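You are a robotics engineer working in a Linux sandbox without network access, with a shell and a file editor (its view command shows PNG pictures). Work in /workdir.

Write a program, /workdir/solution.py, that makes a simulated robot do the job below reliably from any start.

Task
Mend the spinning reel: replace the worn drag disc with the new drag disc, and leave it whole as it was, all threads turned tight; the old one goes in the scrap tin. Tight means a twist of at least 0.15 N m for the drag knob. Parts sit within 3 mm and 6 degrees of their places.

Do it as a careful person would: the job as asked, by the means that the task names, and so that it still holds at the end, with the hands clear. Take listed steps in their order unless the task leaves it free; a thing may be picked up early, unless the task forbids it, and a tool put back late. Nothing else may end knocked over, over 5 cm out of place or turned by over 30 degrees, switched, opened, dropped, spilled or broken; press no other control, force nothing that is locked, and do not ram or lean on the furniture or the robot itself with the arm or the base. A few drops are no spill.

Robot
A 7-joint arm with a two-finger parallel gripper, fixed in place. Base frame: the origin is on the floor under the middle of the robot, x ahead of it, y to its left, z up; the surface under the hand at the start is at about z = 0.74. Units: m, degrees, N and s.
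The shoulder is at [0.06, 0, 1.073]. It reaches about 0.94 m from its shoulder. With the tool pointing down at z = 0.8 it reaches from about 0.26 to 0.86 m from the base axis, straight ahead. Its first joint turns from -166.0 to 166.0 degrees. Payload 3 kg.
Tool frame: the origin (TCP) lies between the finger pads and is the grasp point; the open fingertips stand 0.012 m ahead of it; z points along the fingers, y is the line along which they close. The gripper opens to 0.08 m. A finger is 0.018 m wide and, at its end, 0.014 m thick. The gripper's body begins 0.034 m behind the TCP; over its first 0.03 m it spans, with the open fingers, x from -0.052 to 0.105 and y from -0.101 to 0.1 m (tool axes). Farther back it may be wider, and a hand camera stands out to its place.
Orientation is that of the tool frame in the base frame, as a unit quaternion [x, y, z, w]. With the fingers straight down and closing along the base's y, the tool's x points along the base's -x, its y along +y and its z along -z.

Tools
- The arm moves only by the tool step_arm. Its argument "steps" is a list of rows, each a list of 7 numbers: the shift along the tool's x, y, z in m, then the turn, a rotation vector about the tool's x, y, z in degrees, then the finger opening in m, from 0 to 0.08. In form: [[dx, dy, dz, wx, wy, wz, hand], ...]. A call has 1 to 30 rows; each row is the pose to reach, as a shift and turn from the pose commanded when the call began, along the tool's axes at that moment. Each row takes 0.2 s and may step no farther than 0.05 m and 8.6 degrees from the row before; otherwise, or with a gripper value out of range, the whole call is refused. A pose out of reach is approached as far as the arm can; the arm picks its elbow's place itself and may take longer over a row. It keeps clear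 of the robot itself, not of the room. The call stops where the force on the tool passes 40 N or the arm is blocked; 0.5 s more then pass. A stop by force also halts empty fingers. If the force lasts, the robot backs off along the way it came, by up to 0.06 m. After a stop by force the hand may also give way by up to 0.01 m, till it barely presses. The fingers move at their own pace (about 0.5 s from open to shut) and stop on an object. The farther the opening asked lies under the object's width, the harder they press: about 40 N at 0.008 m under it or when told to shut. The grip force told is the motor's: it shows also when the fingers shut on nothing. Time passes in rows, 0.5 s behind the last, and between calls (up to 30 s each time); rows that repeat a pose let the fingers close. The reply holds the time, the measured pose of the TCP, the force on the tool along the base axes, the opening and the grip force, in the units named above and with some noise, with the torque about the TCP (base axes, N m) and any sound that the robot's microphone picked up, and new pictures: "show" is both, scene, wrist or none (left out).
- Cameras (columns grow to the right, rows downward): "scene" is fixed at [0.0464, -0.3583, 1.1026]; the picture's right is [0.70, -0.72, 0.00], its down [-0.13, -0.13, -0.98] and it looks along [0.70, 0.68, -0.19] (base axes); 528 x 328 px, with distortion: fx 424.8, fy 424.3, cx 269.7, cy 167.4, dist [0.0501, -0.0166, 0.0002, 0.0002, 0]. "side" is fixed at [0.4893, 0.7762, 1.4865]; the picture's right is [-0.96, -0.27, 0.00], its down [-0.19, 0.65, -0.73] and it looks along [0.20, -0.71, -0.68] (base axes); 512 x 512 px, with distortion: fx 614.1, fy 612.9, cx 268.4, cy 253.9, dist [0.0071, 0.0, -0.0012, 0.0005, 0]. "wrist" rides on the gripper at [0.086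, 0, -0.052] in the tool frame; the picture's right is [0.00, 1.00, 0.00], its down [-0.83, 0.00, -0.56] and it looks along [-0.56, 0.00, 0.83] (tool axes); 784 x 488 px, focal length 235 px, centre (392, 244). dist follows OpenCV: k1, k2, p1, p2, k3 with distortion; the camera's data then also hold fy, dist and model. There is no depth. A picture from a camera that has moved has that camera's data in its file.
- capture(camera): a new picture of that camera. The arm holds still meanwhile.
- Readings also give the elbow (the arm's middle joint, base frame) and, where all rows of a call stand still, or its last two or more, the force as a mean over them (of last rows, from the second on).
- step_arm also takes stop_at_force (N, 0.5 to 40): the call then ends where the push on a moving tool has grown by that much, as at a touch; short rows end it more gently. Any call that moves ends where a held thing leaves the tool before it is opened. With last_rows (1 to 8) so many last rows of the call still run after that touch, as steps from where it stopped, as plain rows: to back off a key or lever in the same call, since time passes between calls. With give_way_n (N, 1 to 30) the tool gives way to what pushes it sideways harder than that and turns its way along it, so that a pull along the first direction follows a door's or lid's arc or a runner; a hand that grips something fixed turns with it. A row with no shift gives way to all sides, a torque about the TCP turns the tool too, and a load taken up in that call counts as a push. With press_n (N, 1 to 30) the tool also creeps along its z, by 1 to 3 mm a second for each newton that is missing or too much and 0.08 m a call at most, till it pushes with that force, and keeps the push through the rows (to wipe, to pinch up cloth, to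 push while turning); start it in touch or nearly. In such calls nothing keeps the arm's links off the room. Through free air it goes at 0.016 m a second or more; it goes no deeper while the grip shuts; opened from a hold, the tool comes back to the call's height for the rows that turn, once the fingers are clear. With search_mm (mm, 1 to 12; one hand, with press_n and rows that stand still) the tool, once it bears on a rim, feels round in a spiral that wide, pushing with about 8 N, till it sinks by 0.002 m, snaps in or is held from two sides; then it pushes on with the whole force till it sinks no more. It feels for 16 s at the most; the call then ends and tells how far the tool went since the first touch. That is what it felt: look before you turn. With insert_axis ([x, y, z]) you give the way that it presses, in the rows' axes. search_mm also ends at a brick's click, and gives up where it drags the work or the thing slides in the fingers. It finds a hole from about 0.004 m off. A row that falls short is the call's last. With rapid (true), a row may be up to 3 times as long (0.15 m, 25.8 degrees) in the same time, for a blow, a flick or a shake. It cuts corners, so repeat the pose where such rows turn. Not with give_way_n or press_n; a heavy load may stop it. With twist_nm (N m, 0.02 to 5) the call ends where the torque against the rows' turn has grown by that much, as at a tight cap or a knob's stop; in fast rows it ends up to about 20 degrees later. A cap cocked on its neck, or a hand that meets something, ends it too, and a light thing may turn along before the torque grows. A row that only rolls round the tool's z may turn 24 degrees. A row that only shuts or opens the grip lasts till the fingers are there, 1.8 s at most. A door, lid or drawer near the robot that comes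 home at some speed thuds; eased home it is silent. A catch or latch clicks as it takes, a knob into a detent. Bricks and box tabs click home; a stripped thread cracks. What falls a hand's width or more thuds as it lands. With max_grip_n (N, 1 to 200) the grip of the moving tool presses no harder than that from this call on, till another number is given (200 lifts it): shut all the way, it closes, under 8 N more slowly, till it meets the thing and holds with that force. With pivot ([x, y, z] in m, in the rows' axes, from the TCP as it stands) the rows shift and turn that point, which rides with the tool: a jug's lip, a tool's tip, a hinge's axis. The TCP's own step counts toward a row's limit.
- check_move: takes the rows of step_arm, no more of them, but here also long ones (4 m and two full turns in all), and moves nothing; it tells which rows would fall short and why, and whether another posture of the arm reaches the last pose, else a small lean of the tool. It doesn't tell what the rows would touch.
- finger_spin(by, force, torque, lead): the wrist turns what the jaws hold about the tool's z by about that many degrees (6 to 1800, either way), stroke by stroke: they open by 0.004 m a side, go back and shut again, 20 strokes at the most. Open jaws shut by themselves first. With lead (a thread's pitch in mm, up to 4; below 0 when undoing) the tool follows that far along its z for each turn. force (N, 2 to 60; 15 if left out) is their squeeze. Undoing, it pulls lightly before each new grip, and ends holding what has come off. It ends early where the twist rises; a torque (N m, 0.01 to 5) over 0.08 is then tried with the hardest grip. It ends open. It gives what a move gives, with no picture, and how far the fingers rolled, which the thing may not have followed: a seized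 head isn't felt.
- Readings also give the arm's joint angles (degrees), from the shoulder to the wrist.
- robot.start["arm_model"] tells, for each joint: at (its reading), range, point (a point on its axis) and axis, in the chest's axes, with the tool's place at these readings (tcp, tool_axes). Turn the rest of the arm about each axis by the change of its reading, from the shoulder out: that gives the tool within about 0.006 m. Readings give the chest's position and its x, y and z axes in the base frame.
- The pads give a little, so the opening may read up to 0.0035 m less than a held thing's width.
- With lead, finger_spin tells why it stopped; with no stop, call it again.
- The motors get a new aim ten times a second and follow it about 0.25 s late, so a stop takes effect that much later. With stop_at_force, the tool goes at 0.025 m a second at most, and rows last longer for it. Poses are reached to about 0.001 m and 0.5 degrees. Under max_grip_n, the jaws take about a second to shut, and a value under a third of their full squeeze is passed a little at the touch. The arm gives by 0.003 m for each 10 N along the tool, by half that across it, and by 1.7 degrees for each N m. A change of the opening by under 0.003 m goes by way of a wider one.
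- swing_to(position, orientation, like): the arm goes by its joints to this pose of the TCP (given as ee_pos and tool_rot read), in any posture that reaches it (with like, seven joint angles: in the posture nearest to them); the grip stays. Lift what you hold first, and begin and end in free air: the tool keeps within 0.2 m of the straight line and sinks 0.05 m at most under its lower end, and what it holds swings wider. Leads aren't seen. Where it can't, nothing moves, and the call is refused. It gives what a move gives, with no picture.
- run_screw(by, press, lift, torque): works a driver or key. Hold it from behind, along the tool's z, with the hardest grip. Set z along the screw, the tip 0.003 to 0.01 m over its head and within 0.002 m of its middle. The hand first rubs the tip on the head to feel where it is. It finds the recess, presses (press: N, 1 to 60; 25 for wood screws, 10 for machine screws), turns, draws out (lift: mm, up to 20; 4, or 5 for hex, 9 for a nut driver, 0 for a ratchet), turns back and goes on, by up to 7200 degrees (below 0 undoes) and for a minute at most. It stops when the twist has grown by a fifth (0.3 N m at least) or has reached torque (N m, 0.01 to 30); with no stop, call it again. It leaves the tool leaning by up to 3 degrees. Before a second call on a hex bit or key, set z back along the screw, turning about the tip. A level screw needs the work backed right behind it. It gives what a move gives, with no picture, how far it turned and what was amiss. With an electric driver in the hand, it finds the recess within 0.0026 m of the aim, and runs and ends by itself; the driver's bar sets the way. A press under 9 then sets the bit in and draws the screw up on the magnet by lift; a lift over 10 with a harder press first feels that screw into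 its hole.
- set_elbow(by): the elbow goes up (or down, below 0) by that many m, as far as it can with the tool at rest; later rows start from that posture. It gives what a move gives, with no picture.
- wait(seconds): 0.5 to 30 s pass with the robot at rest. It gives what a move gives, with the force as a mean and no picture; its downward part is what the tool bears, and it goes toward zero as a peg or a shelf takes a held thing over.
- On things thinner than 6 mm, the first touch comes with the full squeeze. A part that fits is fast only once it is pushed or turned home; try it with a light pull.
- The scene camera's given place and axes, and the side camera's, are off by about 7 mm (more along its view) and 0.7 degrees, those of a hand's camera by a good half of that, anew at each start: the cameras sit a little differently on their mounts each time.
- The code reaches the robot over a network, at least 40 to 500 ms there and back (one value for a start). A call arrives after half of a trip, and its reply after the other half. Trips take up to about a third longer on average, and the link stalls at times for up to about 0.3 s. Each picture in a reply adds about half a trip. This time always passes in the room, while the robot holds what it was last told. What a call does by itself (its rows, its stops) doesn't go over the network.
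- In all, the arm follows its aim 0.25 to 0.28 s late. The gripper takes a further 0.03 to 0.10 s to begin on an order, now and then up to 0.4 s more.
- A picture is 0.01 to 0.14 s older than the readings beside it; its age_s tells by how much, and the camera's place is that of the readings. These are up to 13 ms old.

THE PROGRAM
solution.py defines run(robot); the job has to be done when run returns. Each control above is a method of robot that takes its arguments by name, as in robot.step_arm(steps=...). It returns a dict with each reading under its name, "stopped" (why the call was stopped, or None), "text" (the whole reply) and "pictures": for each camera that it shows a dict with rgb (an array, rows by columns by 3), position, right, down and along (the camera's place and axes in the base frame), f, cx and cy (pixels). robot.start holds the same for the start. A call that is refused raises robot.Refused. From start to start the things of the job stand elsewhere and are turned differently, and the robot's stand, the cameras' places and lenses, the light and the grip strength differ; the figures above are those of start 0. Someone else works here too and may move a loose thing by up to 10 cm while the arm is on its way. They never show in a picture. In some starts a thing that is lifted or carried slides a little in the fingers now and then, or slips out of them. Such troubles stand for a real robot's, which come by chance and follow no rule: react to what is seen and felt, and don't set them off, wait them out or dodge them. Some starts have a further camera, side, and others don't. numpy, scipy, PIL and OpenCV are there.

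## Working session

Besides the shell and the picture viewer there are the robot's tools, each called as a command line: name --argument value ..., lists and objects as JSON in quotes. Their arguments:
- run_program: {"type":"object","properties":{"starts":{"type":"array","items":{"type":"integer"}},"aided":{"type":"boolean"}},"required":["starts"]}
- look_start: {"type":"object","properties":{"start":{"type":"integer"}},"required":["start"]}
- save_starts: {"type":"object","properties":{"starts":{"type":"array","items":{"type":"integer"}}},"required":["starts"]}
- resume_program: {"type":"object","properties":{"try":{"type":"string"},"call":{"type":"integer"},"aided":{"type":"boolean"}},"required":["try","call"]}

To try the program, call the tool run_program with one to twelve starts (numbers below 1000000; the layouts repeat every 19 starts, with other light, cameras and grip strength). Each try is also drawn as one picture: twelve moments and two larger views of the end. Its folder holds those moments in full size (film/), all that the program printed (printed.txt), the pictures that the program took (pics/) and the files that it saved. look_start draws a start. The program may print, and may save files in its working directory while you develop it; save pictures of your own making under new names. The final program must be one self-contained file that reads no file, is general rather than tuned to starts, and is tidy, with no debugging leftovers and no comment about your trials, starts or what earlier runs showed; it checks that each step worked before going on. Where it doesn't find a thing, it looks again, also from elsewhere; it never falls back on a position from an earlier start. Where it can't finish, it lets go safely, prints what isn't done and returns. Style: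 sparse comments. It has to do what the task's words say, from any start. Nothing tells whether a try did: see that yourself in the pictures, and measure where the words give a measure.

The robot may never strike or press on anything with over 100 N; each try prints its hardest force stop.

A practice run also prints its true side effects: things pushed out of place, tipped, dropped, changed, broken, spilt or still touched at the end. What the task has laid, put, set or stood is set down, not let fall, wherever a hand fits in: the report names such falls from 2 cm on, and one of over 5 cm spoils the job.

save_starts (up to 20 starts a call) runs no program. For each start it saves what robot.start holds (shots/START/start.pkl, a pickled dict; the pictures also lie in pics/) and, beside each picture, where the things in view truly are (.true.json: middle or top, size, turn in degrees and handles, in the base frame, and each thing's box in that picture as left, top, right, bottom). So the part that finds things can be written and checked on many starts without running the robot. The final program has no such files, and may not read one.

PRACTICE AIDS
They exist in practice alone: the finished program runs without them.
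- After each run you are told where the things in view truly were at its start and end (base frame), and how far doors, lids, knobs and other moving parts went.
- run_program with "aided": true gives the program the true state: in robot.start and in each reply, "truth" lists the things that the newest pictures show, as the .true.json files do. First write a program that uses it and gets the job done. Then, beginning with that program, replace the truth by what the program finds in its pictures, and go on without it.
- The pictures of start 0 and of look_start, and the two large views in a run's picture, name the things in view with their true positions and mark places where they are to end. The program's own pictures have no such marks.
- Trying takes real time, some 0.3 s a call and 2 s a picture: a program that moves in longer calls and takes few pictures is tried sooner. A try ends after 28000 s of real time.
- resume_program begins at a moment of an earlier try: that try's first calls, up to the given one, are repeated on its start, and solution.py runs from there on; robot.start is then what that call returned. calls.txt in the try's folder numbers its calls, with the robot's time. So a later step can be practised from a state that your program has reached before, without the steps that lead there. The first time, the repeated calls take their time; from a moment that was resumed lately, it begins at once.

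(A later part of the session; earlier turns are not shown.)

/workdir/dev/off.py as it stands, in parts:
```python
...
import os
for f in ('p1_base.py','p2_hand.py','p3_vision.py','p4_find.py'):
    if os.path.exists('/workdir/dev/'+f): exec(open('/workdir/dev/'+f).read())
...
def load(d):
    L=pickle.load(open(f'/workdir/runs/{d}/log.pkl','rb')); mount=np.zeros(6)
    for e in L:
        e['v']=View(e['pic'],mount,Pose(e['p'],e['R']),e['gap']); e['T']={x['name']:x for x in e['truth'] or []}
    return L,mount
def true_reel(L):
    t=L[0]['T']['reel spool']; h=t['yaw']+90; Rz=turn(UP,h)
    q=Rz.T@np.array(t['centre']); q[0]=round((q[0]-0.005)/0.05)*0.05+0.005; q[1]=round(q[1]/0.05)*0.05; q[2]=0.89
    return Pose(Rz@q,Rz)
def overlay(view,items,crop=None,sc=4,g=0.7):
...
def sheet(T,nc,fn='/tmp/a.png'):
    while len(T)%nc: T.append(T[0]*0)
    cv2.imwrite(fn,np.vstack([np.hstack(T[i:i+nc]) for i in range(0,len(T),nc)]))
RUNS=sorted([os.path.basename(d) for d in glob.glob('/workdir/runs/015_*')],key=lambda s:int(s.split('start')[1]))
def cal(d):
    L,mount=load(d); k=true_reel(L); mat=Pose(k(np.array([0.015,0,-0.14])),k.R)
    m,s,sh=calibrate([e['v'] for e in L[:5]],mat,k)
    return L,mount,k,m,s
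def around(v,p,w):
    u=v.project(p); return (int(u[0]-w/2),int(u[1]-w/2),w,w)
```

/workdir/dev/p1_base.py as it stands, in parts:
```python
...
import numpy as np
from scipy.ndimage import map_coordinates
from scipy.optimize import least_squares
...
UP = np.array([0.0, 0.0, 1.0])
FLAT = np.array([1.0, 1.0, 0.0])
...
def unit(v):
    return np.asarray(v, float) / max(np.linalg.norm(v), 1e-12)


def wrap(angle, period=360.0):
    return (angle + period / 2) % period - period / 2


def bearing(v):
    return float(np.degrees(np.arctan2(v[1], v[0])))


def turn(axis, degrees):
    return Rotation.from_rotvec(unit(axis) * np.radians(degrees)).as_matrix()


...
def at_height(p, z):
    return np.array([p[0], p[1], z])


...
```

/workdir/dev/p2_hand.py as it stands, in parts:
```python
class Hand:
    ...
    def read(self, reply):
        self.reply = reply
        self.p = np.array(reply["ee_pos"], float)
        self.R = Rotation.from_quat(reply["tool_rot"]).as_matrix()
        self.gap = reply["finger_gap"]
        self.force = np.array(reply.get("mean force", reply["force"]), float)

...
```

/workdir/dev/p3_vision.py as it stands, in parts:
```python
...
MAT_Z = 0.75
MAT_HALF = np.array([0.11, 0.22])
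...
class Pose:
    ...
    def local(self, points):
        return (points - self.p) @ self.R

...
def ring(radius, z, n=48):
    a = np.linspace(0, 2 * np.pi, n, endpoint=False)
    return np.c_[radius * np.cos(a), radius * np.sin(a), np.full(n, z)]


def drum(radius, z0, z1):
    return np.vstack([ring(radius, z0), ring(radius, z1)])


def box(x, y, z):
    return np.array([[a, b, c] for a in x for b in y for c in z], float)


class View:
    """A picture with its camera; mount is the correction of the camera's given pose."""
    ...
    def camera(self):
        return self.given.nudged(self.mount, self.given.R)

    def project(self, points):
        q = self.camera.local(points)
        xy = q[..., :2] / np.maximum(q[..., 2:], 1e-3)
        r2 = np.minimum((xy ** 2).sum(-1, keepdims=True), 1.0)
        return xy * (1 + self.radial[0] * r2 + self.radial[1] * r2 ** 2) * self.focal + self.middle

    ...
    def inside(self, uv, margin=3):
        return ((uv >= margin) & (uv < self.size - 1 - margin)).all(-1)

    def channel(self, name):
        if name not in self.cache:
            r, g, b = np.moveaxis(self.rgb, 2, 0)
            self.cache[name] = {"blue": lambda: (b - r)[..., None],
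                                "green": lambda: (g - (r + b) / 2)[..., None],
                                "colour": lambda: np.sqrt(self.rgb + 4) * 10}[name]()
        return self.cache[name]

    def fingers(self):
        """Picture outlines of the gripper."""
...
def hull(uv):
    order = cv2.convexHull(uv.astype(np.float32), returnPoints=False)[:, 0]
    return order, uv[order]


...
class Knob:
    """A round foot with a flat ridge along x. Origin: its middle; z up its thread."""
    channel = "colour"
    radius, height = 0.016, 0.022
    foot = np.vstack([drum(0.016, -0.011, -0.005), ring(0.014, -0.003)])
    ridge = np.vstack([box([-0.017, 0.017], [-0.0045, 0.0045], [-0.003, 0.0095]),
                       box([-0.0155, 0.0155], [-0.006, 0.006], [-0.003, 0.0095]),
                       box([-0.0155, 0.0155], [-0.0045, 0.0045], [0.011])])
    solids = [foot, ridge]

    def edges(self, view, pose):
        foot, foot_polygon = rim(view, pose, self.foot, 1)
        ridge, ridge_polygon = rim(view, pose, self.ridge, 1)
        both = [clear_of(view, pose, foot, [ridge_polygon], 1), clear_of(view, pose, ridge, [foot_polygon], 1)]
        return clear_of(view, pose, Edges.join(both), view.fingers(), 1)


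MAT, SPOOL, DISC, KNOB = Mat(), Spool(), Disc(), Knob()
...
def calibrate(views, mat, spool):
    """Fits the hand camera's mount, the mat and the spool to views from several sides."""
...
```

View /tmp/a.png

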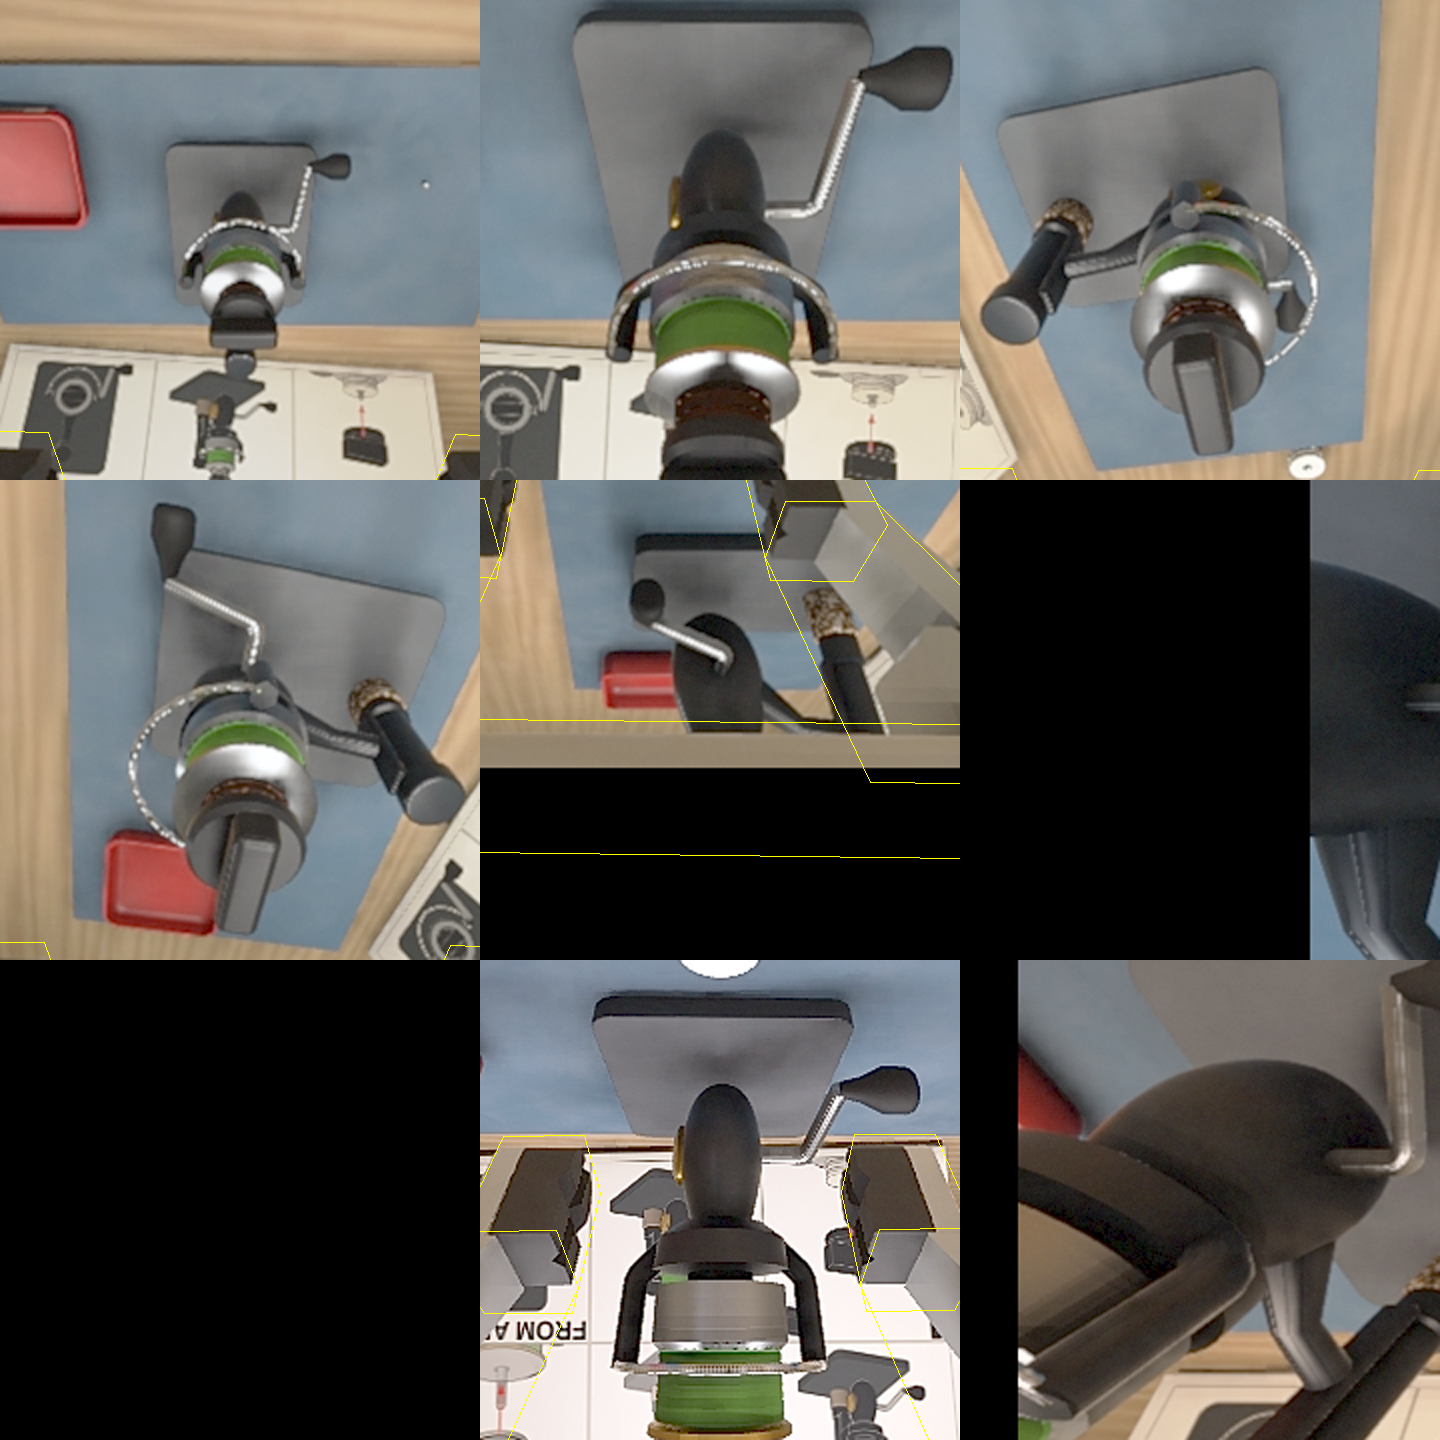

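```bash
cd /workdir/dev; cat > t7.py <<'E'
exec(open('off.py').read())
def wire(v,k,x,y,z,r=0):
    P=np.vstack([ring(r,0,16)+c for c in box(x,y,z)]) if r else box(x,y,z)
    return hull(v.project(k(P)))[1]
B=[([-0.049,0.095],[-0.0545,0.0545],[-0.14,-0.132],0),([0],[0],[-0.125,0],0.025),([0],[0],[-0.065,-0.02],0.040),
([-0.049,0.005],[0.01,0.0725],[-0.105,-0.08],0),([0.07],[0],[-0.132,-0.005],0.012),([0,0.07],[-0.008,0.008],[-0.085,-0.035],0)]
T=[]
for d,tags in (('015_start0',(0,1,2,4,6)),('015_start11',(6,))):
    L,mount,k,m,s=cal(d)
    for i in tags:
        v=L[i]['v']; c=around(v,s.p-UP*0.05,240); im=overlay(v,[],c,2,0.5)
        for j,b in enumerate(B): cv2.polylines(im,[np.round((wire(v,s,*b)-c[:2])*2).astype(np.int32)],True,[(0,0,255),(0,255,0),(255,0,255),(255,255,0),(0,128,255),(255,0,0)][j],1)
        T.append(im)
sheet(T,3)
E
python3 t7.py
```

```text
(no output)
```

View /tmp/a.png

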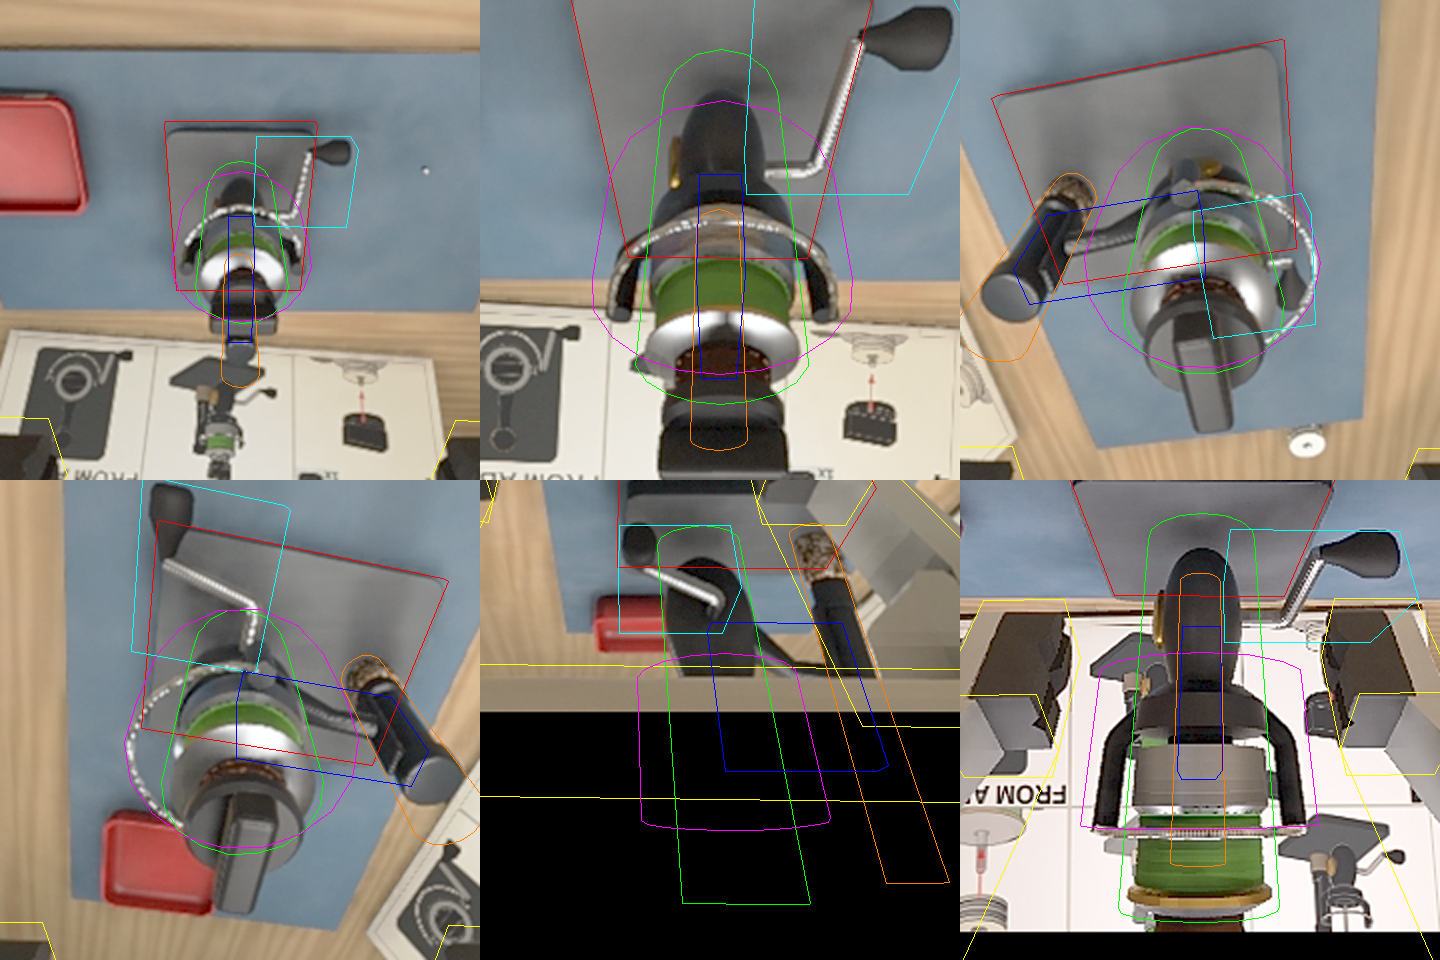

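```bash
cd /workdir/dev; cat lib0.py; cat e11.py; tail -30 ../runs/014_start1/printed.txt; ls ../runs/014_start1
```

```text
import numpy as np, cv2, pickle
from scipy.spatial.transform import Rotation as Rot

def unit(v):
    v=np.asarray(v,float); return v/np.linalg.norm(v)
def down(yaw, pitch=0.0, roll=0.0):
    """yaw: heading of the camera's view (deg); pitch>0 leans the fingers along the heading"""
    return (Rot.from_euler('z',yaw,degrees=True)*Rot.from_euler('y',-pitch,degrees=True)*Rot.from_euler('x',roll,degrees=True)*Rot.from_quat([0,1,0,0])).as_matrix()
class Arm:
    def __init__(s,robot):
        s.r=robot; s.take(robot.start); s.grip=0.08; s.log=[]
    def take(s,d):
        s.last=d; s.p=np.array(d['ee_pos'],float); s.R=Rot.from_quat(d['tool_rot']).as_matrix(); return d
    def rows(s,p,R,grip,step,turn):
        d=s.R.T@(np.asarray(p)-s.p); w=Rot.from_matrix(s.R.T@R).as_rotvec(degrees=True)
        n=max(1,int(np.ceil(max(np.linalg.norm(d)/step,np.linalg.norm(w)/turn))))
        return [[*(d*k/n),*(w*k/n),grip] for k in range(1,n+1)]
    def go(s,p,R=None,grip=None,step=0.04,turn=8,hold=1,**kw):
        R=s.R if R is None else R
        if grip is not None: s.grip=grip
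        while True:
            rows=s.rows(p,R,s.grip,step,turn)
            last=len(rows)+hold<=30
            rows=rows+[rows[-1]]*hold if last else rows[:26]
            d=s.take(s.r.step_arm(steps=[[float(x) for x in r] for r in rows],**kw))
            if last or d['stopped']: return d
    def jaws(s,g,n=3,**kw):
        s.grip=g
        return s.take(s.r.step_arm(steps=[[0,0,0,0,0,0,g]]*n,**kw))
    def snap(s,tag='',cam='wrist'):
        d=s.r.capture(camera=cam); pic=d['pictures'][cam]
        s.log.append(dict(tag=tag,pic=pic,p=s.p,R=s.R,gap=s.last['finger_gap'],truth=d.get('truth')))
        return pic
    def dump(s):
        pickle.dump(s.log,open('log.pkl','wb'))
def truth(d):
    t=d['truth']
    return {x['name']:x for x in t}
def yaw_of(R): return np.degrees(np.arctan2(-R[1,0],-R[0,0]))
def brief(tag,d):
    print(tag,d['time'],d['ee_pos'],'yaw %.1f'%yaw_of(Rot.from_quat(d['tool_rot']).as_matrix()),'F',d.get('mean force',d['force']),'T',d['wrist_torque'],'gap',d['finger_gap'],d['grip_force'],d['stopped'] or '', [l for l in d['text'].split('\n') if l.split(':')[0] not in ('time','ee_pos','tool_rot','force','mean force','wrist_torque','finger_gap','grip_force','joint angles','elbow','chest position','chest axes') and not l.startswith('joints allow')] or '')
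def kn(a,name='drag knob',tag=''):
    a.snap(tag); t={x['name']:x for x in a.log[-1]['truth']}.get(name); print('   ',name,t and (t['centre'],t['yaw'],t['tilt'],t['foot_top_z'])); return t
up=np.array([0,0,1.])
def tr(a,name,tag=''):
    a.snap(tag); t={x['name']:x for x in a.log[-1]['truth']}.get(name)
    if t is None:
        for c in ('scene','side'):
            try:
                a.snap('fixed',c); t={x['name']:x for x in a.log[-1]['truth']}.get(name)
            except Exception: pass
            if t: break
    return t
def inhand(a,name,tag):
    t=tr(a,name,tag)
    if t: print('   ',tag,name,'t=%.0f'%a.last['time'],np.round(a.R.T@(np.array(t['centre'])-a.p)*1000),'tilt',t['tilt'],'gap',a.last['finger_gap'], t['centre'] if a.last['finger_gap']<0.005 else '')
    else: print('   ',tag,name,'unseen')
class Lost(Exception): pass
def carry(a,name,p,R=None,**kw):
    d=a.go(p,R,**kw)
    if d['stopped']: brief('STOP',d)
    inhand(a,name,'held')
    if a.last['finger_gap']<0.005:
        a.take(a.r.wait(seconds=2)); print('LOST',name,'at',a.p,tr(a,name,'lost')); raise Lost()
def run(robot):
    a=Arm(robot)
    try: job(a,robot)
    except Lost:
        a.go(a.p*[1,1,0]+up*1.03,grip=0.08); a.snap('after')
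    finally: a.dump()
def job(a,robot):
    T=truth(robot.start)
    k=np.array(T['drag knob']['centre'])*[1,1,0]; h=T['drag knob']['yaw']+90
    fw=np.array([np.cos(np.radians(h)),np.sin(np.radians(h)),0]); lf=np.cross([0,0,1],fw)
    a.go(k-fw*0.06+up*1.05,down(h)); a.snap('v0')
    a.go(k+up*0.96,down(h+90)); a.snap('v1')
    a.go(k+up*0.96,down(h)); a.snap('v2')
    a.go(k+up*0.96,down(h-90)); t=tr(a,'drag knob','v3')
    if np.linalg.norm(np.array(t['centre'])*[1,1,0]-k)>0.002: print('REEL MOVED',t); return
    g=k+up*0.9245
    for i in range(14):
        a.go(g,down(h-90),grip=0.045)
        if i==0: a.snap('knobpre')
        d=a.jaws(0,4)
        if i in(0,13): a.snap('knobref')
        d=a.take(robot.step_arm(steps=[[0,0,-0.00004*j,0,0,-18*j,0] for j in range(1,11)]))
        if i==12: break
        d=a.take(robot.step_arm(steps=[[0,0,0,0,0,0,0.045]]*2+[[0,0,0,0,0,22.5*j,0.045] for j in range(1,9)])); g[2]+=0.0004
    a.grip=0; N='drag knob'
    carry(a,N,a.p+up*0.012,step=0.004); carry(a,N,k+up*0.96,down(h))
    n=np.array(tr(a,'new drag disc')['centre'])
    park=k-fw*0.17-lf*0.09*np.sign((n-k)@lf)
    carry(a,N,park+up*0.96); carry(a,N,park+up*0.775)
    a.go(park+up*0.755,stop_at_force=3,step=0.002); a.jaws(0.045); a.go(a.p+up*0.04); a.snap('knobdown'); a.go(park+up*0.96)
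    N='worn drag disc'
    a.go(k+up*0.96,down(h),grip=0.05); t=tr(a,N,'worn')
    if np.linalg.norm(np.array(t['centre'])*[1,1,0]-k)>0.002: print('REEL MOVED',t); return
    a.go(k+up*0.93); a.snap('worn'); a.go(k+up*0.9035,step=0.005); a.jaws(0,4); a.snap('wornref')
    carry(a,N,a.p+up*0.025,step=0.004); carry(a,N,k+up*0.96)
    def tin(): 
        t=tr(a,'scrap tin','tin'); return np.array(t.get('top',t.get('centre')))*[1,1,0]
    t=tin(); carry(a,N,t+up*0.96); t2=tin()
    if np.linalg.norm(t2-t)>0.002: print('TIN MOVED',t,t2); t=t2; carry(a,N,t+up*0.96)
    tinyaw=h+(90 if abs((t-k)@lf)<0.175 else 0)*np.sign((t-k)@lf)*-1
    carry(a,N,t+up*0.96,down(tinyaw)); carry(a,N,t+up*0.80); t2=tin()
    if np.linalg.norm(t2-t)>0.002: print('TIN MOVED late',t,t2); return
    a.go(t+up*0.76,stop_at_force=3,step=0.002); a.jaws(0.037); a.go(a.p+up*0.05); a.snap('intin'); a.go(t+up*0.96); a.snap('intin')
    N='new drag disc'
    for tries in range(3):
        t=tr(a,N); n=np.array(t['centre']); rel=n-k; near=np.hypot(*rel[:2])<0.14
        yaw=np.degrees(np.arctan2(-rel[1],-rel[0])) if near else h
        if near and abs(yaw-h)>100: yaw=h
        pitch=18 if np.hypot(*rel[:2])<0.1 else 0
        R=down(yaw,pitch); g=n+up*0.0075
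        a.go(g-R[:,2]*0.2,R,grip=0.045); t=tr(a,N,'newhigh')
        if np.linalg.norm(t['centre']-n)>0.002: print('NEW MOVED high',n,t); continue
        a.go(g-R[:,2]*0.04,R); t=tr(a,N,'newlow')
        if np.linalg.norm(t['centre']-n)>0.002: print('NEW MOVED low',n,t); a.go(g-R[:,2]*0.2); continue
        d=a.go(g,R,step=0.005,stop_at_force=5); t=tr(a,N,'newpre')
        if d['stopped']: brief('descent',d)
        if np.linalg.norm(t['centre']-n)>0.002: print('NEW MOVED pre',n,t); a.go(g-R[:,2]*0.2); continue
        break
    a.jaws(0,4); inhand(a,N,'held')
    carry(a,N,g-R[:,2]*0.03); carry(a,N,g-R[:,2]*0.2); carry(a,N,k+up*0.96,down(h,pitch)); carry(a,N,k+up*0.925,step=0.005)
    t=tr(a,N); off=(np.array(t['centre'])-k)*[1,1,0]
    a.go(a.p-off); a.go(a.p-up*0.026,step=0.001,stop_at_force=4)
    if a.p[2]>0.907: brief('search',a.take(robot.step_arm(steps=[[0,0,0,0,0,0,0]]*5,press_n=6,search_mm=4,insert_axis=[float(x) for x in a.R.T@-up])))
    a.jaws(0.045); a.go(k+up*0.93,step=0.01); print(tr(a,N,'seated')); a.go(k+up*0.96,down(h)); a.snap('seated')
    N='drag knob'
    for tries in range(3):
        t=tr(a,N); n=np.array(t['centre']); yaw=h+(t['yaw']-h+90)%180-90
        R=down(yaw); g=n+up*0.0115
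        a.go(g+up*0.2,R,grip=0.04); t=tr(a,N,'knobhigh')
        if np.linalg.norm(t['centre']-n)>0.002: print('KNOB MOVED high',n,t); continue
        a.go(g+up*0.04,R); t=tr(a,N,'knoblow')
        if np.linalg.norm(t['centre']-n)>0.002: print('KNOB MOVED low',n,t); a.go(g+up*0.2); continue
        d=a.go(g,R,step=0.005,stop_at_force=5); t=tr(a,N,'knobpre')
        if np.linalg.norm(t['centre']-n)>0.002: print('KNOB MOVED pre',n,t); a.go(g+up*0.2); continue
        break
    a.jaws(0,4); inhand(a,N,'held')
    carry(a,N,g+up*0.03); carry(a,N,g+up*0.2); carry(a,N,k+up*0.96,down(h+106)); carry(a,N,k+up*0.937,step=0.005)
    a.go(a.p-up*0.012,step=0.001,stop_at_force=4); inhand(a,N,'on'); a.jaws(0.045); a.go(k+up*0.96); a.snap('knobon')
    held drag knob t=120 [ 0. -0. 11.] tilt 1 gap 0.0113 
    held drag knob t=123 [-0.  0. 11.] tilt 1 gap 0.0113 
    held drag knob t=126 [ 0. -0. 11.] tilt 1 gap 0.0113 
    held drag knob t=128 [ 0.  0. 11.] tilt 1 gap 0.0113 
    held worn drag disc t=144 [-1.  0.  7.] tilt 0 gap 0.0273 
    held worn drag disc t=145 [-1. -0.  7.] tilt 0 gap 0.0273 
    held worn drag disc t=147 [-1. -0.  8.] tilt 0 gap 0.0273 
    held worn drag disc t=149 [-1.  1.  7.] tilt 0 gap 0.0273 
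    held worn drag disc t=151 [-1. -0.  7.] tilt 0 gap 0.0273 
    held new drag disc t=167 [-2. -0.  8.] tilt 0 gap 0.0263 
    held new drag disc t=168 [-2.  1.  8.] tilt 0 gap 0.0263 
    held new drag disc t=170 [-2.  1.  8.] tilt 0 gap 0.0263 
    held new drag disc t=172 [-2. -0.  8.] tilt 0 gap 0.0263 
    held new drag disc t=174 [-1. -1.  8.] tilt 0 gap 0.0263 
{'name': 'new drag disc', 'centre': [0.705, 0.201, 0.896], 'size': [0.028, 0.027, 0.012], 'yaw': 72.0, 'tilt': 0, 'foot_top_z': [0.89, 0.902]}
    held drag knob t=194 [ 3. -0. 14.] tilt 1 gap 0.0111 
    held drag knob t=195 [ 3. -1. 14.] tilt 1 gap 0.0111 
    held drag knob t=197 [ 3. -0. 14.] tilt 1 gap 0.0111 
    held drag knob t=200 [ 3. -0. 14.] tilt 1 gap 0.0111 
    held drag knob t=202 [ 3. -0. 13.] tilt 1 gap 0.0111 
    on drag knob t=205 [ 2.  0. 13.] tilt 0 gap 0.0111 
calls.txt
film
film.png
log.pkl
pics
printed.txt
solution.py
```

```bash
cd /workdir/dev; python3 - <<'E'
s=open('p3_vision.py').read()
old=s[s.index('    foot = np.vstack([drum(0.016'):s.index('    solids = [foot, ridge]')]
new='''    foot = np.vstack([ring(0.0152, -0.011), drum(0.0168, -0.0093, -0.0048), ring(0.0152, -0.0031)])
    ridge = np.vstack([c + np.vstack([drum(0.0018, -0.003, 0.0088)[::4], ring(0.0013, 0.01, 12), ring(0, 0.0105, 1)])
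                       for c in box([-0.0147, 0.0147], [-0.0037, 0.0037], [0])])
'''
s=s.replace(old,new).replace('radius, height = 0.016, 0.022','radius, height = 0.017, 0.022')
open('p3_vision.py','w').write(s)
E
cat > p4_find.py <<'E'
def top_down(view, image, middle, reach, cell):
    """Lays a picture on the level plane through middle. Returns the cells' places, values and which are seen."""
    steps = np.arange(-reach, reach, cell)
    grid = middle + np.stack(np.broadcast_arrays(steps[None], steps[:, None], 0.0), -1)
    uv = view.project(grid).astype(np.float32)
    seen = view.inside(uv) & (view.camera.local(grid)[..., 2] > 0.02)
    for polygon in view.fingers():
        seen &= ~covered(view, [polygon], uv)
    return grid, cv2.remap(image.astype(np.float32), uv, None, cv2.INTER_LINEAR), seen


def covered(view, polygons, uv):
    mask = np.zeros(view.rgb.shape[:2], np.uint8)
    for polygon in polygons:
        cv2.fillConvexPoly(mask, np.round(np.clip(polygon, -5000, 5000)).astype(np.int32), 1)
    return cv2.remap(mask, uv, None, cv2.INTER_NEAREST) > 0


def find_rectangle(view, mask, middle, reach, half):
    """The pose of a level rectangle that the mask fills, with x away from the robot, and how well it does."""
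    cell = half[0] / 25
    grid, plan, seen = top_down(view, mask, middle, reach, cell)
    n = int(1.3 * np.hypot(*half) / cell)
    offsets = np.stack(np.meshgrid(*[np.arange(-n, n + 1) * cell] * 2), -1)
    best, pose = -np.inf, None
    for heading in range(0, 180, 2):
        out = (np.abs(offsets @ turn(UP, heading)[:2, :2]) - half).max(-1)
        inner, band = out < 0, (out >= 0) & (out < 6 * cell)
        score = cv2.filter2D(plan * seen, -1, inner / inner.sum() - band / band.sum(), borderType=cv2.BORDER_CONSTANT)
        if score.max() > best:
            best, p = score.max(), grid[np.unravel_index(score.argmax(), score.shape)]
            pose = Pose(p, turn(UP, bearing(p) + wrap(heading - bearing(p), 180)))
    return pose, float(best)


def find_mat(view):
    r, g, b = np.moveaxis(cv2.blur(view.rgb, (3, 3)), 2, 0)
    pose, score = find_rectangle(view, (b > 1.05 * r + 2) & (b > 0.92 * g), np.array([0.3, 0, MAT_Z]), 0.9, MAT_HALF)
    return pose if score > 0.45 else None


def find_tin(view, mat):
    r, g, b = np.moveaxis(view.rgb, 2, 0)
    red = (r > 1.6 * g + 5) & (r - g > 4 * (g - b))
    pose, score = find_rectangle(view, red, mat.p + 0.012 * UP, 0.4, np.full(2, TIN_HALF))
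    return Pose(at_height(pose.p, mat.p[2]), pose.R) if score > 0.55 else None


def find_spool(view, mat):
    r, g, b = np.moveaxis(view.rgb, 2, 0)
    green = (g > 1.1 * r + 3) & (g > 1.3 * b + 3)
    grid, plan, seen = top_down(view, green, mat.p + (SPOOL_RISE - 0.013) * UP, 0.2, 0.002)
    on_mat = (np.abs(mat.local(grid)[..., :2]) < MAT_HALF).all(-1)
    score = cv2.GaussianBlur(plan * (seen & on_mat), None, 4)
    if score.max() < 0.15:
        return None
    flank = grid[np.unravel_index(score.argmax(), score.shape)]
    guess = flank + 0.02 * unit((flank - view.camera.p) * FLAT) + 0.013 * UP
    return search(SPOOL, [view], guess, [mat.R], [0.015, 0.015, 0])[0][1]


def edge_maps(view, channel):
    """How clearly an edge shows at each pixel: rising along each of 16 ways, then of either sign."""
    key = channel + " edges"
    if key not in view.cache:
        image = cv2.GaussianBlur(view.channel(channel), None, 0.8).reshape(*view.rgb.shape[:2], -1)
        dy, dx = np.gradient(image, axis=(0, 1))
        slopes = [2 * (x * dx + y * dy) for x, y, _ in ring(1, 0, 16).tolist()]
        sizes = [np.sqrt((s ** 2).mean(-1)) for s in slopes]
        along = np.array([s.mean(-1) for s in slopes] + sizes)
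        across = np.array((sizes[4:] + sizes[:4]) * 2)
        clarity = np.clip((along - 1.5) / 6, 0, 1) * np.clip(1.3 - 2 * across / np.maximum(along, 1), 0, 1)
        view.cache[key] = np.pad((255 * clarity).astype(np.uint8), ((0, 0), (PAD, PAD), (PAD, PAD)))
    return view.cache[key]


def search(model, views, middle, turns, spread):
    """Tries each orientation at all places near middle. Returns (score, pose) for each, the best first."""
    axes = [np.arange(-s, s + 1e-6, 0.001) for s in spread]
    places = middle + np.stack(np.meshgrid(*axes), -1).reshape(-1, 3)
    shifts = [np.round(v.project(places) - v.project(middle)).astype(int).clip(-PAD, PAD) for v in views]
    found = []
    for R in turns:
        pose, total = Pose(middle, R), np.zeros(len(places))
        for view, shift in zip(views, shifts):
            edges = model.edges(view, pose)
            low = shift.min(0)
            windows = sliding_window_view(edge_maps(view, model.channel), np.ptp(shift, axis=0)[::-1] + 1, (1, 2))
            u, v = (np.round(view.project(pose(edges.points))).astype(int) + low + PAD).T
            way = np.round(np.arctan2(edges.normals[:, 1], edges.normals[:, 0]) * 8 / np.pi).astype(int)
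            way = (way + 8 * (edges.signs < 0)) % 16 + 16 * (edges.signs == 0)
            score = windows[way, v, u].sum(0) / 255 / max(len(u), 20)
            total += score[shift[:, 1] - low[1], shift[:, 0] - low[0]] / len(views)
        found.append((total.max(), Pose(places[total.argmax()], R)))
    return sorted(found, key=lambda f: -f[0])


E
sed -i 's/^from scipy.ndimage import/from numpy.lib.stride_tricks import sliding_window_view\nfrom scipy.ndimage import/' p1_base.py
sed -i 's/^MAT_HALF = .*/&\nSPOOL_RISE = 0.14\nTIN_HALF = 0.0425\nPAD = 80/' p3_vision.py
cat > t8.py <<'E'
exec(open('off.py').read())
import json
for s in range(19):
    d=pickle.load(open(f'/workdir/shots/{s}/start.pkl','rb')); T={}
    for f in glob.glob(f'/workdir/shots/{s}/pics/*.true.json'):
        for x in json.load(open(f))['things']: T[x['name']]=x
    k=true_reel([dict(T=T)]); mat=Pose(k(np.array([0.015,0,-0.14])),k.R); out=str(s)
    for n,p in d['pictures'].items():
        v=View(p,None,Pose(np.array(d['ee_pos']),Rotation.from_quat(d['tool_rot']).as_matrix()) if n=='wrist' else None,0.08)
        r, g, b = np.moveaxis(cv2.blur(v.rgb, (3, 3)), 2, 0); t=time.time()
        m,sc=find_rectangle(v, (b > 1.05 * r + 2) & (b > 0.92 * g), np.array([0.3, 0, MAT_Z]), 0.9, MAT_HALF)
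        out+=f' | {n} {sc:.2f} {np.round(mat.local(m.p)[:2]*1000)} {bearing(k.R.T@m.R[:,0]):.0f}'
    print(out,round(time.time()-t,1))
for d in RUNS:
    L,mount=load(d); k=true_reel(L); mat=Pose(k(np.array([0.015,0,-0.14])),k.R); v=L[0]['v']
    t=time.time(); m=find_mat(v); s=find_spool(v,m); tin=find_tin(v,m); t=time.time()-t
    m2,s2,sh=calibrate([e['v'] for e in L[:5]],m,s); tin2=find_tin(v,m2)
    print(d,mat.local(m.p)[:2]*1000,k.local(s.p)*1000,'->',k.local(s2.p)*1000,round(sh,2),'tin',(tin2.p-L[0]['T']['scrap tin']['top'])[:2]*1000,wrap(bearing(tin2.R[:,0])-L[0]['T']['scrap tin']['yaw'],90),round(t,1))
E
python3 t8.py
```

```text
0 | scene 0.62 [ 9. 10.] 2 | wrist 0.70 [-4.  6.] 0 | side 0.64 [-4.  2.] -0 4.6
1 | scene 0.65 [-26.  -0.] -0 | wrist 0.67 [-13.  -0.] -0 | side 0.60 [-0. -0.] -0 4.9
2 | scene 0.61 [11. 12.] -1 | wrist 0.59 [2. 3.] -1 | side 0.66 [-4. 15.] -1 3.1
3 | scene 0.61 [-13.   6.] -0 | wrist 0.60 [-4. -7.] 0 | side 0.66 [-13.   6.] -0 2.8
4 | scene 0.65 [ 5. -1.] -1 | wrist 0.58 [ 5. -1.] -1 | side 0.63 [ 5. -1.] -1 3.0
5 | scene 0.62 [-18.  -1.] 0 | wrist 0.70 [-4.  3.] 0 | side 0.65 [-9.  3.] 0 2.8
6 | scene 0.72 [22.  9.] 0 | wrist 0.64 [-0.  5.] 0 | side 0.56 [-4.  0.] 2 2.8
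7 | scene 0.53 [-7.  1.] 1 | wrist 0.63 [-1.  1.] -1 | side 0.57 [-1.  7.] 1 3.0
8 | scene 0.56 [ 5. -1.] 1 | wrist 0.64 [-4. -4.] -1 | side 0.60 [-7. -1.] -1 2.8
9 | scene 0.64 [ 7. 15.] -0 | wrist 0.58 [-10.  -7.] -0 | side 0.68 [-2.  2.] 0 2.8
10 | scene 0.64 [-4. 15.] 1 | wrist 0.81 [-4. -3.] 1 | side 0.62 [2. 3.] -1 2.7
11 | scene 0.64 [-12. -17.] 0 | wrist 0.43 [-3. -8.] -2 | side 0.78 [6. 0.] -0 2.8
12 | scene 0.56 [-4.  9.] 0 | wrist 0.63 [-0.  9.] 2 | side 0.67 [-4. -0.] -0 2.7
13 | scene 0.52 [-15.   9.] -0 | wrist 0.62 [-19.   0.] 0 | side 0.63 [-2.  0.] -0 2.7
14 | scene 0.61 [15.  9.] -1 | wrist 0.56 [  2. -23.] 1 | side 0.65 [-4.  9.] -1 2.8
15 | scene 0.59 [-0.  4.] -0 | wrist 0.62 [-4.  4.] 0 | side 0.61 [ 9. -9.] 0 2.9
16 | scene 0.46 [ -6. -22.] 0 | wrist 0.65 [ 3. -0.] -0 | side 0.58 [-2.  4.] 0 3.1
17 | scene 0.49 [-10.   0.] 0 | wrist 0.63 [-6. -4.] -0 | side 0.65 [ 3. -4.] 0 3.2
18 | scene 0.53 [-0. -8.] 0 | wrist 0.67 [-4.  0.] 0 | side 0.62 [-0.  5.] 0 3.1Traceback (most recent call last):
  File "/workdir/dev/t8.py", line 18, in <module>
    print(d,mat.local(m.p)[:2]*1000,k.local(s.p)*1000,'->',k.local(s2.p)*1000,round(sh,2),'tin',(tin2.p-L[0]['T']['scrap tin']['top'])[:2]*1000,wrap(bearing(tin2.R[:,0])-L[0]['T']['scrap tin']['yaw'],90),round(t,1))
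                                                                                                        ~~~~~~~~~~~~~~~~~~~~~~^^^^^^^
KeyError: 'top'
```

```bash
cd /workdir/dev; sed -i 's/score > 0.45 else/score > 0.4 else/' p4_find.py; python3 - <<'E'
s=open('t8.py').read()
s=s[:s.index('for s in range(19)')]+s[s.index('for d in RUNS'):]
s=s.replace("['top']","['centre']")
open('t8.py','w').write(s)
E
python3 t8.py; python3 -c "
import pickle;L=pickle.load(open('/workdir/runs/015_start1/log.pkl','rb'));print(L[0]['truth'])"
```

```text
015_start0 [-4.4  6. ] [-2.43  4.01  0.  ] -> [ 0.62 -0.34  0.01] 0.91 tin [ 0.9  -2.31] 2.0 13.6
015_start1 [-8.8 -0. ] [-6.8   2.35  0.  ] -> [ 1.35 -0.24  0.4 ] 0.86 tin [3.88 1.49] 1.0 12.0
015_start2 [-1.23  6.1 ] [-0.18  2.36  0.  ] -> [0.84 0.15 0.41] 0.91 tin [1.75 1.18] 1.0 11.3
015_start5 [-4.4  3.2] [-1.4   1.54  0.  ] -> [ 0.86  0.53 -0.15] 0.9 tin [ 2.88 -1.89] -2.0 11.2
015_start7 [-4.13  3.64] [-3.07  0.98  0.  ] -> [-0.    0.87 -0.23] 0.89 tin [2.35 0.4 ] 1.0 10.8
015_start8 [-4.34 -3.68] [-2.58 -3.    0.  ] -> [ 0.62 -0.15 -0.23] 0.91 tin [2.13 0.33] 1.0 11.2
015_start9 [-6.  -2.8] [-3.   -1.01  0.  ] -> [-0.65  0.8   0.01] 0.92 tin [ 1.44 -1.63] -2.0 11.4
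015_start10 [ 2.1  -3.46] [ 0.33 -2.32  0.  ] -> [0.67 0.23 0.28] 0.9 tin [2.11 1.  ] 1.0 11.9
015_start11 [-3.2 -4. ] [-2.2  -3.16  0.  ] -> [-0.29 -0.98 -0.26] 0.89 tin [ 1.71 -2.78] -2.0 11.8
015_start13 [-6. -4.] [-5.   -1.89  0.  ] -> [-0.86 -0.99 -0.04] 0.91 tin [ 1.   -3.25] -2.000000000000014 11.5
015_start16 [ 2.8 -0. ] [ 3.8  -2.77  0.  ] -> [ 0.13 -0.71 -0.29] 0.9 tin [ 2.28 -2.83] 2.0 11.7
015_start17 [-1.6 -4. ] [-1.61 -1.47  0.  ] -> [ 0.37 -0.13  0.27] 0.89 tin [ 2.36 -2.08] 2.0 10.3
[{'name': 'reel spool', 'centre': [0.705, 0.2, 0.869], 'size': [0.047, 0.045, 0.041], 'yaw': -90.0, 'tilt': 0, 'foot_top_z': [0.849, 0.89]}, {'name': 'new drag disc', 'centre': [0.617, 0.314, 0.756], 'size': [0.028, 0.027, 0.012], 'yaw': 70.0, 'tilt': 0, 'foot_top_z': [0.75, 0.762]}, {'name': 'drag knob', 'centre': [0.705, 0.2, 0.913], 'size': [0.034, 0.032, 0.022], 'yaw': -90.0, 'tilt': 0, 'foot_top_z': [0.902, 0.924]}, {'name': 'worn drag disc', 'centre': [0.705, 0.2, 0.896], 'size': [0.028, 0.027, 0.012], 'yaw': -90.0, 'tilt': 0, 'foot_top_z': [0.89, 0.902]}, {'name': 'scrap tin', 'top': [0.785, 0.354, 0.754], 'size': [0.079, 0.079], 'yaw': -47.0}, {'name': 'spinning reel', 'centre': [0.728, 0.209, 0.83], 'size': [0.127, 0.144, 0.159], 'yaw': -90.0, 'tilt': 0, 'foot_top_z': [0.75, 0.909]}, {'name': 'reel board', 'centre': [0.72, 0.2, 0.748], 'size': [0.44, 0.22, 0.017], 'yaw': -90.0, 'tilt': 0, 'foot_top_z': [0.74, 0.757]}, {'name': 'scrap tin', 'centre': [0.785, 0.354, 0.759], 'size': [0.085, 0.085, 0.018], 'yaw': -47.0, 'tilt': 0, 'foot_top_z': [0.75, 0.768]}, {'name': 'spinning reel leaflet', 'centre': [0.988, 0.183, 0.873], 'size': [0.42, 0.193, 0.265], 'yaw': -84.0, 'tilt': 0, 'foot_top_z': [0.74, 1.005]}]
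```

```bash
cd /workdir/dev; cat > t9.py <<'E'
exec(open('off.py').read())
from collections import defaultdict
S=defaultdict(list)
def feat(c):
    l=np.log(np.array(c)+6); return np.array([l[0]-l[2],l[1]-(l[0]+l[2])/2,l.mean()])
for d in RUNS+['014_start%d'%i for i in (0,1,2,3,4,7)]:
    L=pickle.load(open(f'/workdir/runs/{d}/log.pkl','rb')); L=[e for e in L if e['pic']['rgb'].shape[1]==784]
    for e in L: e['v']=View(e['pic'],None,Pose(e['p'],e['R']),e['gap']); e['T']={x['name']:x for x in e['truth'] or []}
    k=true_reel(L); v=L[0]['v']
    def col(v,P):
        uv=np.round(v.project(P)).astype(int); uv=uv[v.inside(uv)]; return feat(np.median(v.rgb[uv[:,1],uv[:,0]],0)) if len(uv) else None
    mat=col(v,k(ring(0.01,-0.14)+[-0.07,-0.08,0])); wood=col(v,k(ring(0.02,-0.15)+[-0.15,-0.08,0]))
    out=f'{d} mat {mat} wood {wood}'
    for n in ('new drag disc','worn drag disc','drag knob'):
        C=[]
        for e in L:
            t=e['T'].get(n)
            if t and (t['centre'][2]<0.8 or n[0]!='w' or e['tag'] in('worn','held')):
                c=col(e['v'],np.vstack([ring(0.007,0),ring(0.004,0)])+t['centre'])
                if c is not None: C.append(c)
        if C: out+=f'\n     {n[:4]} {len(C)} {np.percentile(C,5,axis=0)} {np.median(C,0)} {np.percentile(C,95,axis=0)}'
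    print(out)
E
python3 t9.py
```

```text
015_start0 mat [-0.35  0.04  4.33] wood [0.75 0.07 4.67]
     new  7 [0.04 0.01 5.02] [0.07 0.02 5.43] [0.23 0.02 5.5 ]
     drag 6 [ 0.07 -0.04  2.25] [0.13 0.01 2.59] [0.18 0.08 4.03]
015_start1 mat [-0.34  0.01  4.36] wood [0.76 0.05 4.73]
     new  14 [0.   0.   3.76] [0.18 0.01 4.72] [0.25 0.03 5.5 ]
     worn 3 [ 0.02 -0.05  2.26] [ 0.24 -0.02  2.79] [ 0.3  -0.    2.81]
     drag 9 [ 0.06 -0.05  2.59] [ 0.13 -0.03  2.79] [0.17 0.   4.05]
015_start2 mat [-0.37 -0.    4.62] wood [0.77 0.02 4.88]
     new  11 [0.   0.   3.74] [0.04 0.01 5.55] [0.4  0.03 5.56]
     drag 7 [ 0.08 -0.05  2.38] [ 0.36 -0.04  2.51] [ 0.41 -0.02  4.19]
015_start5 mat [-0.39 -0.01  4.32] wood [0.7  0.01 4.64]
     new  14 [ 0.02 -0.01  4.18] [ 0.18 -0.    4.65] [0.21 0.01 5.44]
     worn 3 [ 0.02 -0.08  2.27] [ 0.16 -0.02  2.89] [ 0.16 -0.    2.93]
     drag 9 [ 0.05 -0.08  2.54] [ 0.16 -0.07  2.83] [ 0.2  -0.03  3.95]
015_start7 mat [-0.31  0.04  4.52] wood [0.8  0.06 4.84]
     new  14 [0.13 0.02 3.69] [0.21 0.03 4.84] [0.26 0.05 5.47]
     worn 3 [ 0.14 -0.06  2.08] [ 0.24 -0.03  2.51] [0.27 0.06 2.66]
     drag 9 [ 0.13 -0.02  2.43] [0.17 0.   2.63] [0.34 0.04 4.03]
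015_start8 mat [-0.21  0.04  4.76] wood [0.87 0.06 5.07]
     new  14 [ 0.   -0.    4.39] [0.22 0.03 4.98] [0.28 0.05 5.56]
     worn 3 [ 0.16 -0.03  2.51] [ 0.42 -0.    2.91] [0.43 0.02 3.03]
     drag 9 [ 0.19 -0.02  2.79] [0.25 0.   2.92] [0.36 0.04 4.5 ]
015_start9 mat [-0.17  0.01  4.45] wood [0.94 0.05 4.81]
     new  13 [ 0.05 -0.01  4.11] [0.25 0.01 5.41] [0.37 0.03 5.55]
     worn 1 [ 0.37 -0.02  2.58] [ 0.37 -0.02  2.58] [ 0.37 -0.02  2.58]
     drag 8 [ 0.25 -0.07  2.91] [ 0.29 -0.03  3.78] [ 0.43 -0.02  4.08]
015_start10 mat [-0.55  0.03  4.52] wood [0.56 0.06 4.8 ]
     new  15 [-0.16  0.02  3.51] [0.07 0.04 4.44] [0.16 0.06 5.51]
     worn 3 [-0.09 -0.05  2.27] [ 0.03 -0.04  2.59] [ 0.07 -0.02  2.71]
     drag 9 [-0.07 -0.04  2.1 ] [0.04 0.   2.83] [0.11 0.04 3.82]
015_start11 mat [-0.43 -0.    4.45] wood [0.68 0.01 4.81]
     new  14 [ 0.   -0.02  3.79] [0.46 0.02 4.35] [0.57 0.04 5.55]
     worn 3 [ 0.16 -0.09  2.9 ] [0.45 0.01 4.31] [0.45 0.02 4.41]
     drag 9 [ 0.05 -0.08  2.06] [0.2 0.  2.3] [0.45 0.05 4.37]
015_start13 mat [-0.17  0.03  4.51] wood [0.9  0.06 4.84]
     new  13 [0.08 0.02 3.66] [0.28 0.03 5.03] [0.38 0.05 5.52]
     worn 3 [ 0.13 -0.06  2.26] [ 0.22 -0.04  3.49] [ 0.24 -0.02  3.56]
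     drag 9 [ 0.2  -0.03  2.32] [0.26 0.   2.51] [0.32 0.06 3.99]
015_start16 mat [-0.31  0.01  4.43] wood [0.79 0.04 4.73]
     new  15 [ 0.04 -0.01  3.35] [0.48 0.03 4.12] [0.66 0.06 5.49]
     worn 3 [ 0.38 -0.07  2.47] [0.44 0.01 3.52] [0.46 0.03 3.54]
     drag 9 [ 0.05 -0.08  2.07] [0.14 0.   2.88] [0.47 0.05 3.94]
015_start17 mat [-0.26  0.01  4.49] wood [0.88 0.05 4.88]
     new  14 [0.08 0.   4.52] [0.24 0.01 5.26] [0.29 0.03 5.52]
     worn 3 [ 0.27 -0.03  3.2 ] [ 0.28 -0.    4.78] [0.29 0.   4.82]
     drag 9 [ 0.13 -0.08  2.86] [ 0.23 -0.04  3.08] [ 0.32 -0.03  3.99]
014_start0 mat [-0.35  0.04  4.33] wood [0.75 0.06 4.68]
     new  30 [-0.03 -0.01  3.16] [0.15 0.03 4.75] [0.28 0.05 5.42]
     worn 16 [ 0.36 -0.12  2.42] [ 0.74 -0.09  3.66] [ 0.85 -0.04  3.98]
     drag 19 [ 0.08 -0.04  2.19] [0.18 0.   2.54] [0.24 0.04 3.59]
014_start1 mat [-0.34  0.01  4.36] wood [0.75 0.04 4.73]
     new  40 [ 0.01 -0.02  3.18] [0.14 0.01 5.32] [0.25 0.03 5.48]
     worn 35 [ 0.13 -0.14  2.61] [ 0.86 -0.1   4.  ] [0.9  0.01 4.47]
     drag 27 [ 0.07 -0.05  2.34] [ 0.13 -0.03  2.59] [0.3  0.05 3.88]
014_start2 mat [-0.36  0.    4.61] wood [0.78 0.02 4.88]
     new  41 [ 0.01 -0.06  3.49] [0.18 0.   5.35] [0.6  0.03 5.56]
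     worn 28 [ 0.44 -0.14  2.18] [ 0.81 -0.11  4.  ] [0.91 0.02 4.26]
     drag 32 [ 0.08 -0.08  2.24] [ 0.21 -0.04  2.75] [0.33 0.05 3.97]
014_start3 mat [-0.29  0.04  4.5 ] wood [0.8  0.07 4.79]
     new  41 [ 0.09 -0.04  2.53] [0.21 0.04 4.46] [0.71 0.06 5.51]
     worn 28 [ 0.27 -0.11  2.37] [ 0.88 -0.08  3.74] [0.97 0.03 4.19]
     drag 30 [ 0.1  -0.05  2.28] [0.16 0.   2.7 ] [0.29 0.08 3.8 ]
014_start4 mat [-0.39  0.    4.43] wood [0.76 0.02 4.71]
     new  44 [-0.01 -0.03  3.64] [0.09 0.   5.35] [0.53 0.05 5.52]
     worn 32 [ 0.36 -0.54  2.62] [ 0.8  -0.11  3.87] [1.43 0.02 4.33]
     drag 33 [ 0.08 -0.07  2.18] [ 0.22 -0.04  2.59] [0.36 0.05 3.91]
014_start7 mat [-0.31  0.04  4.52] wood [0.8  0.06 4.83]
     new  46 [ 0.14 -0.01  2.82] [0.23 0.03 5.24] [0.33 0.06 5.5 ]
     worn 33 [ 0.34 -0.3   2.28] [ 0.88 -0.08  3.86] [1.07 0.02 4.35]
     drag 35 [ 0.14 -0.03  2.22] [ 0.2  -0.01  2.73] [0.37 0.04 4.07]
```

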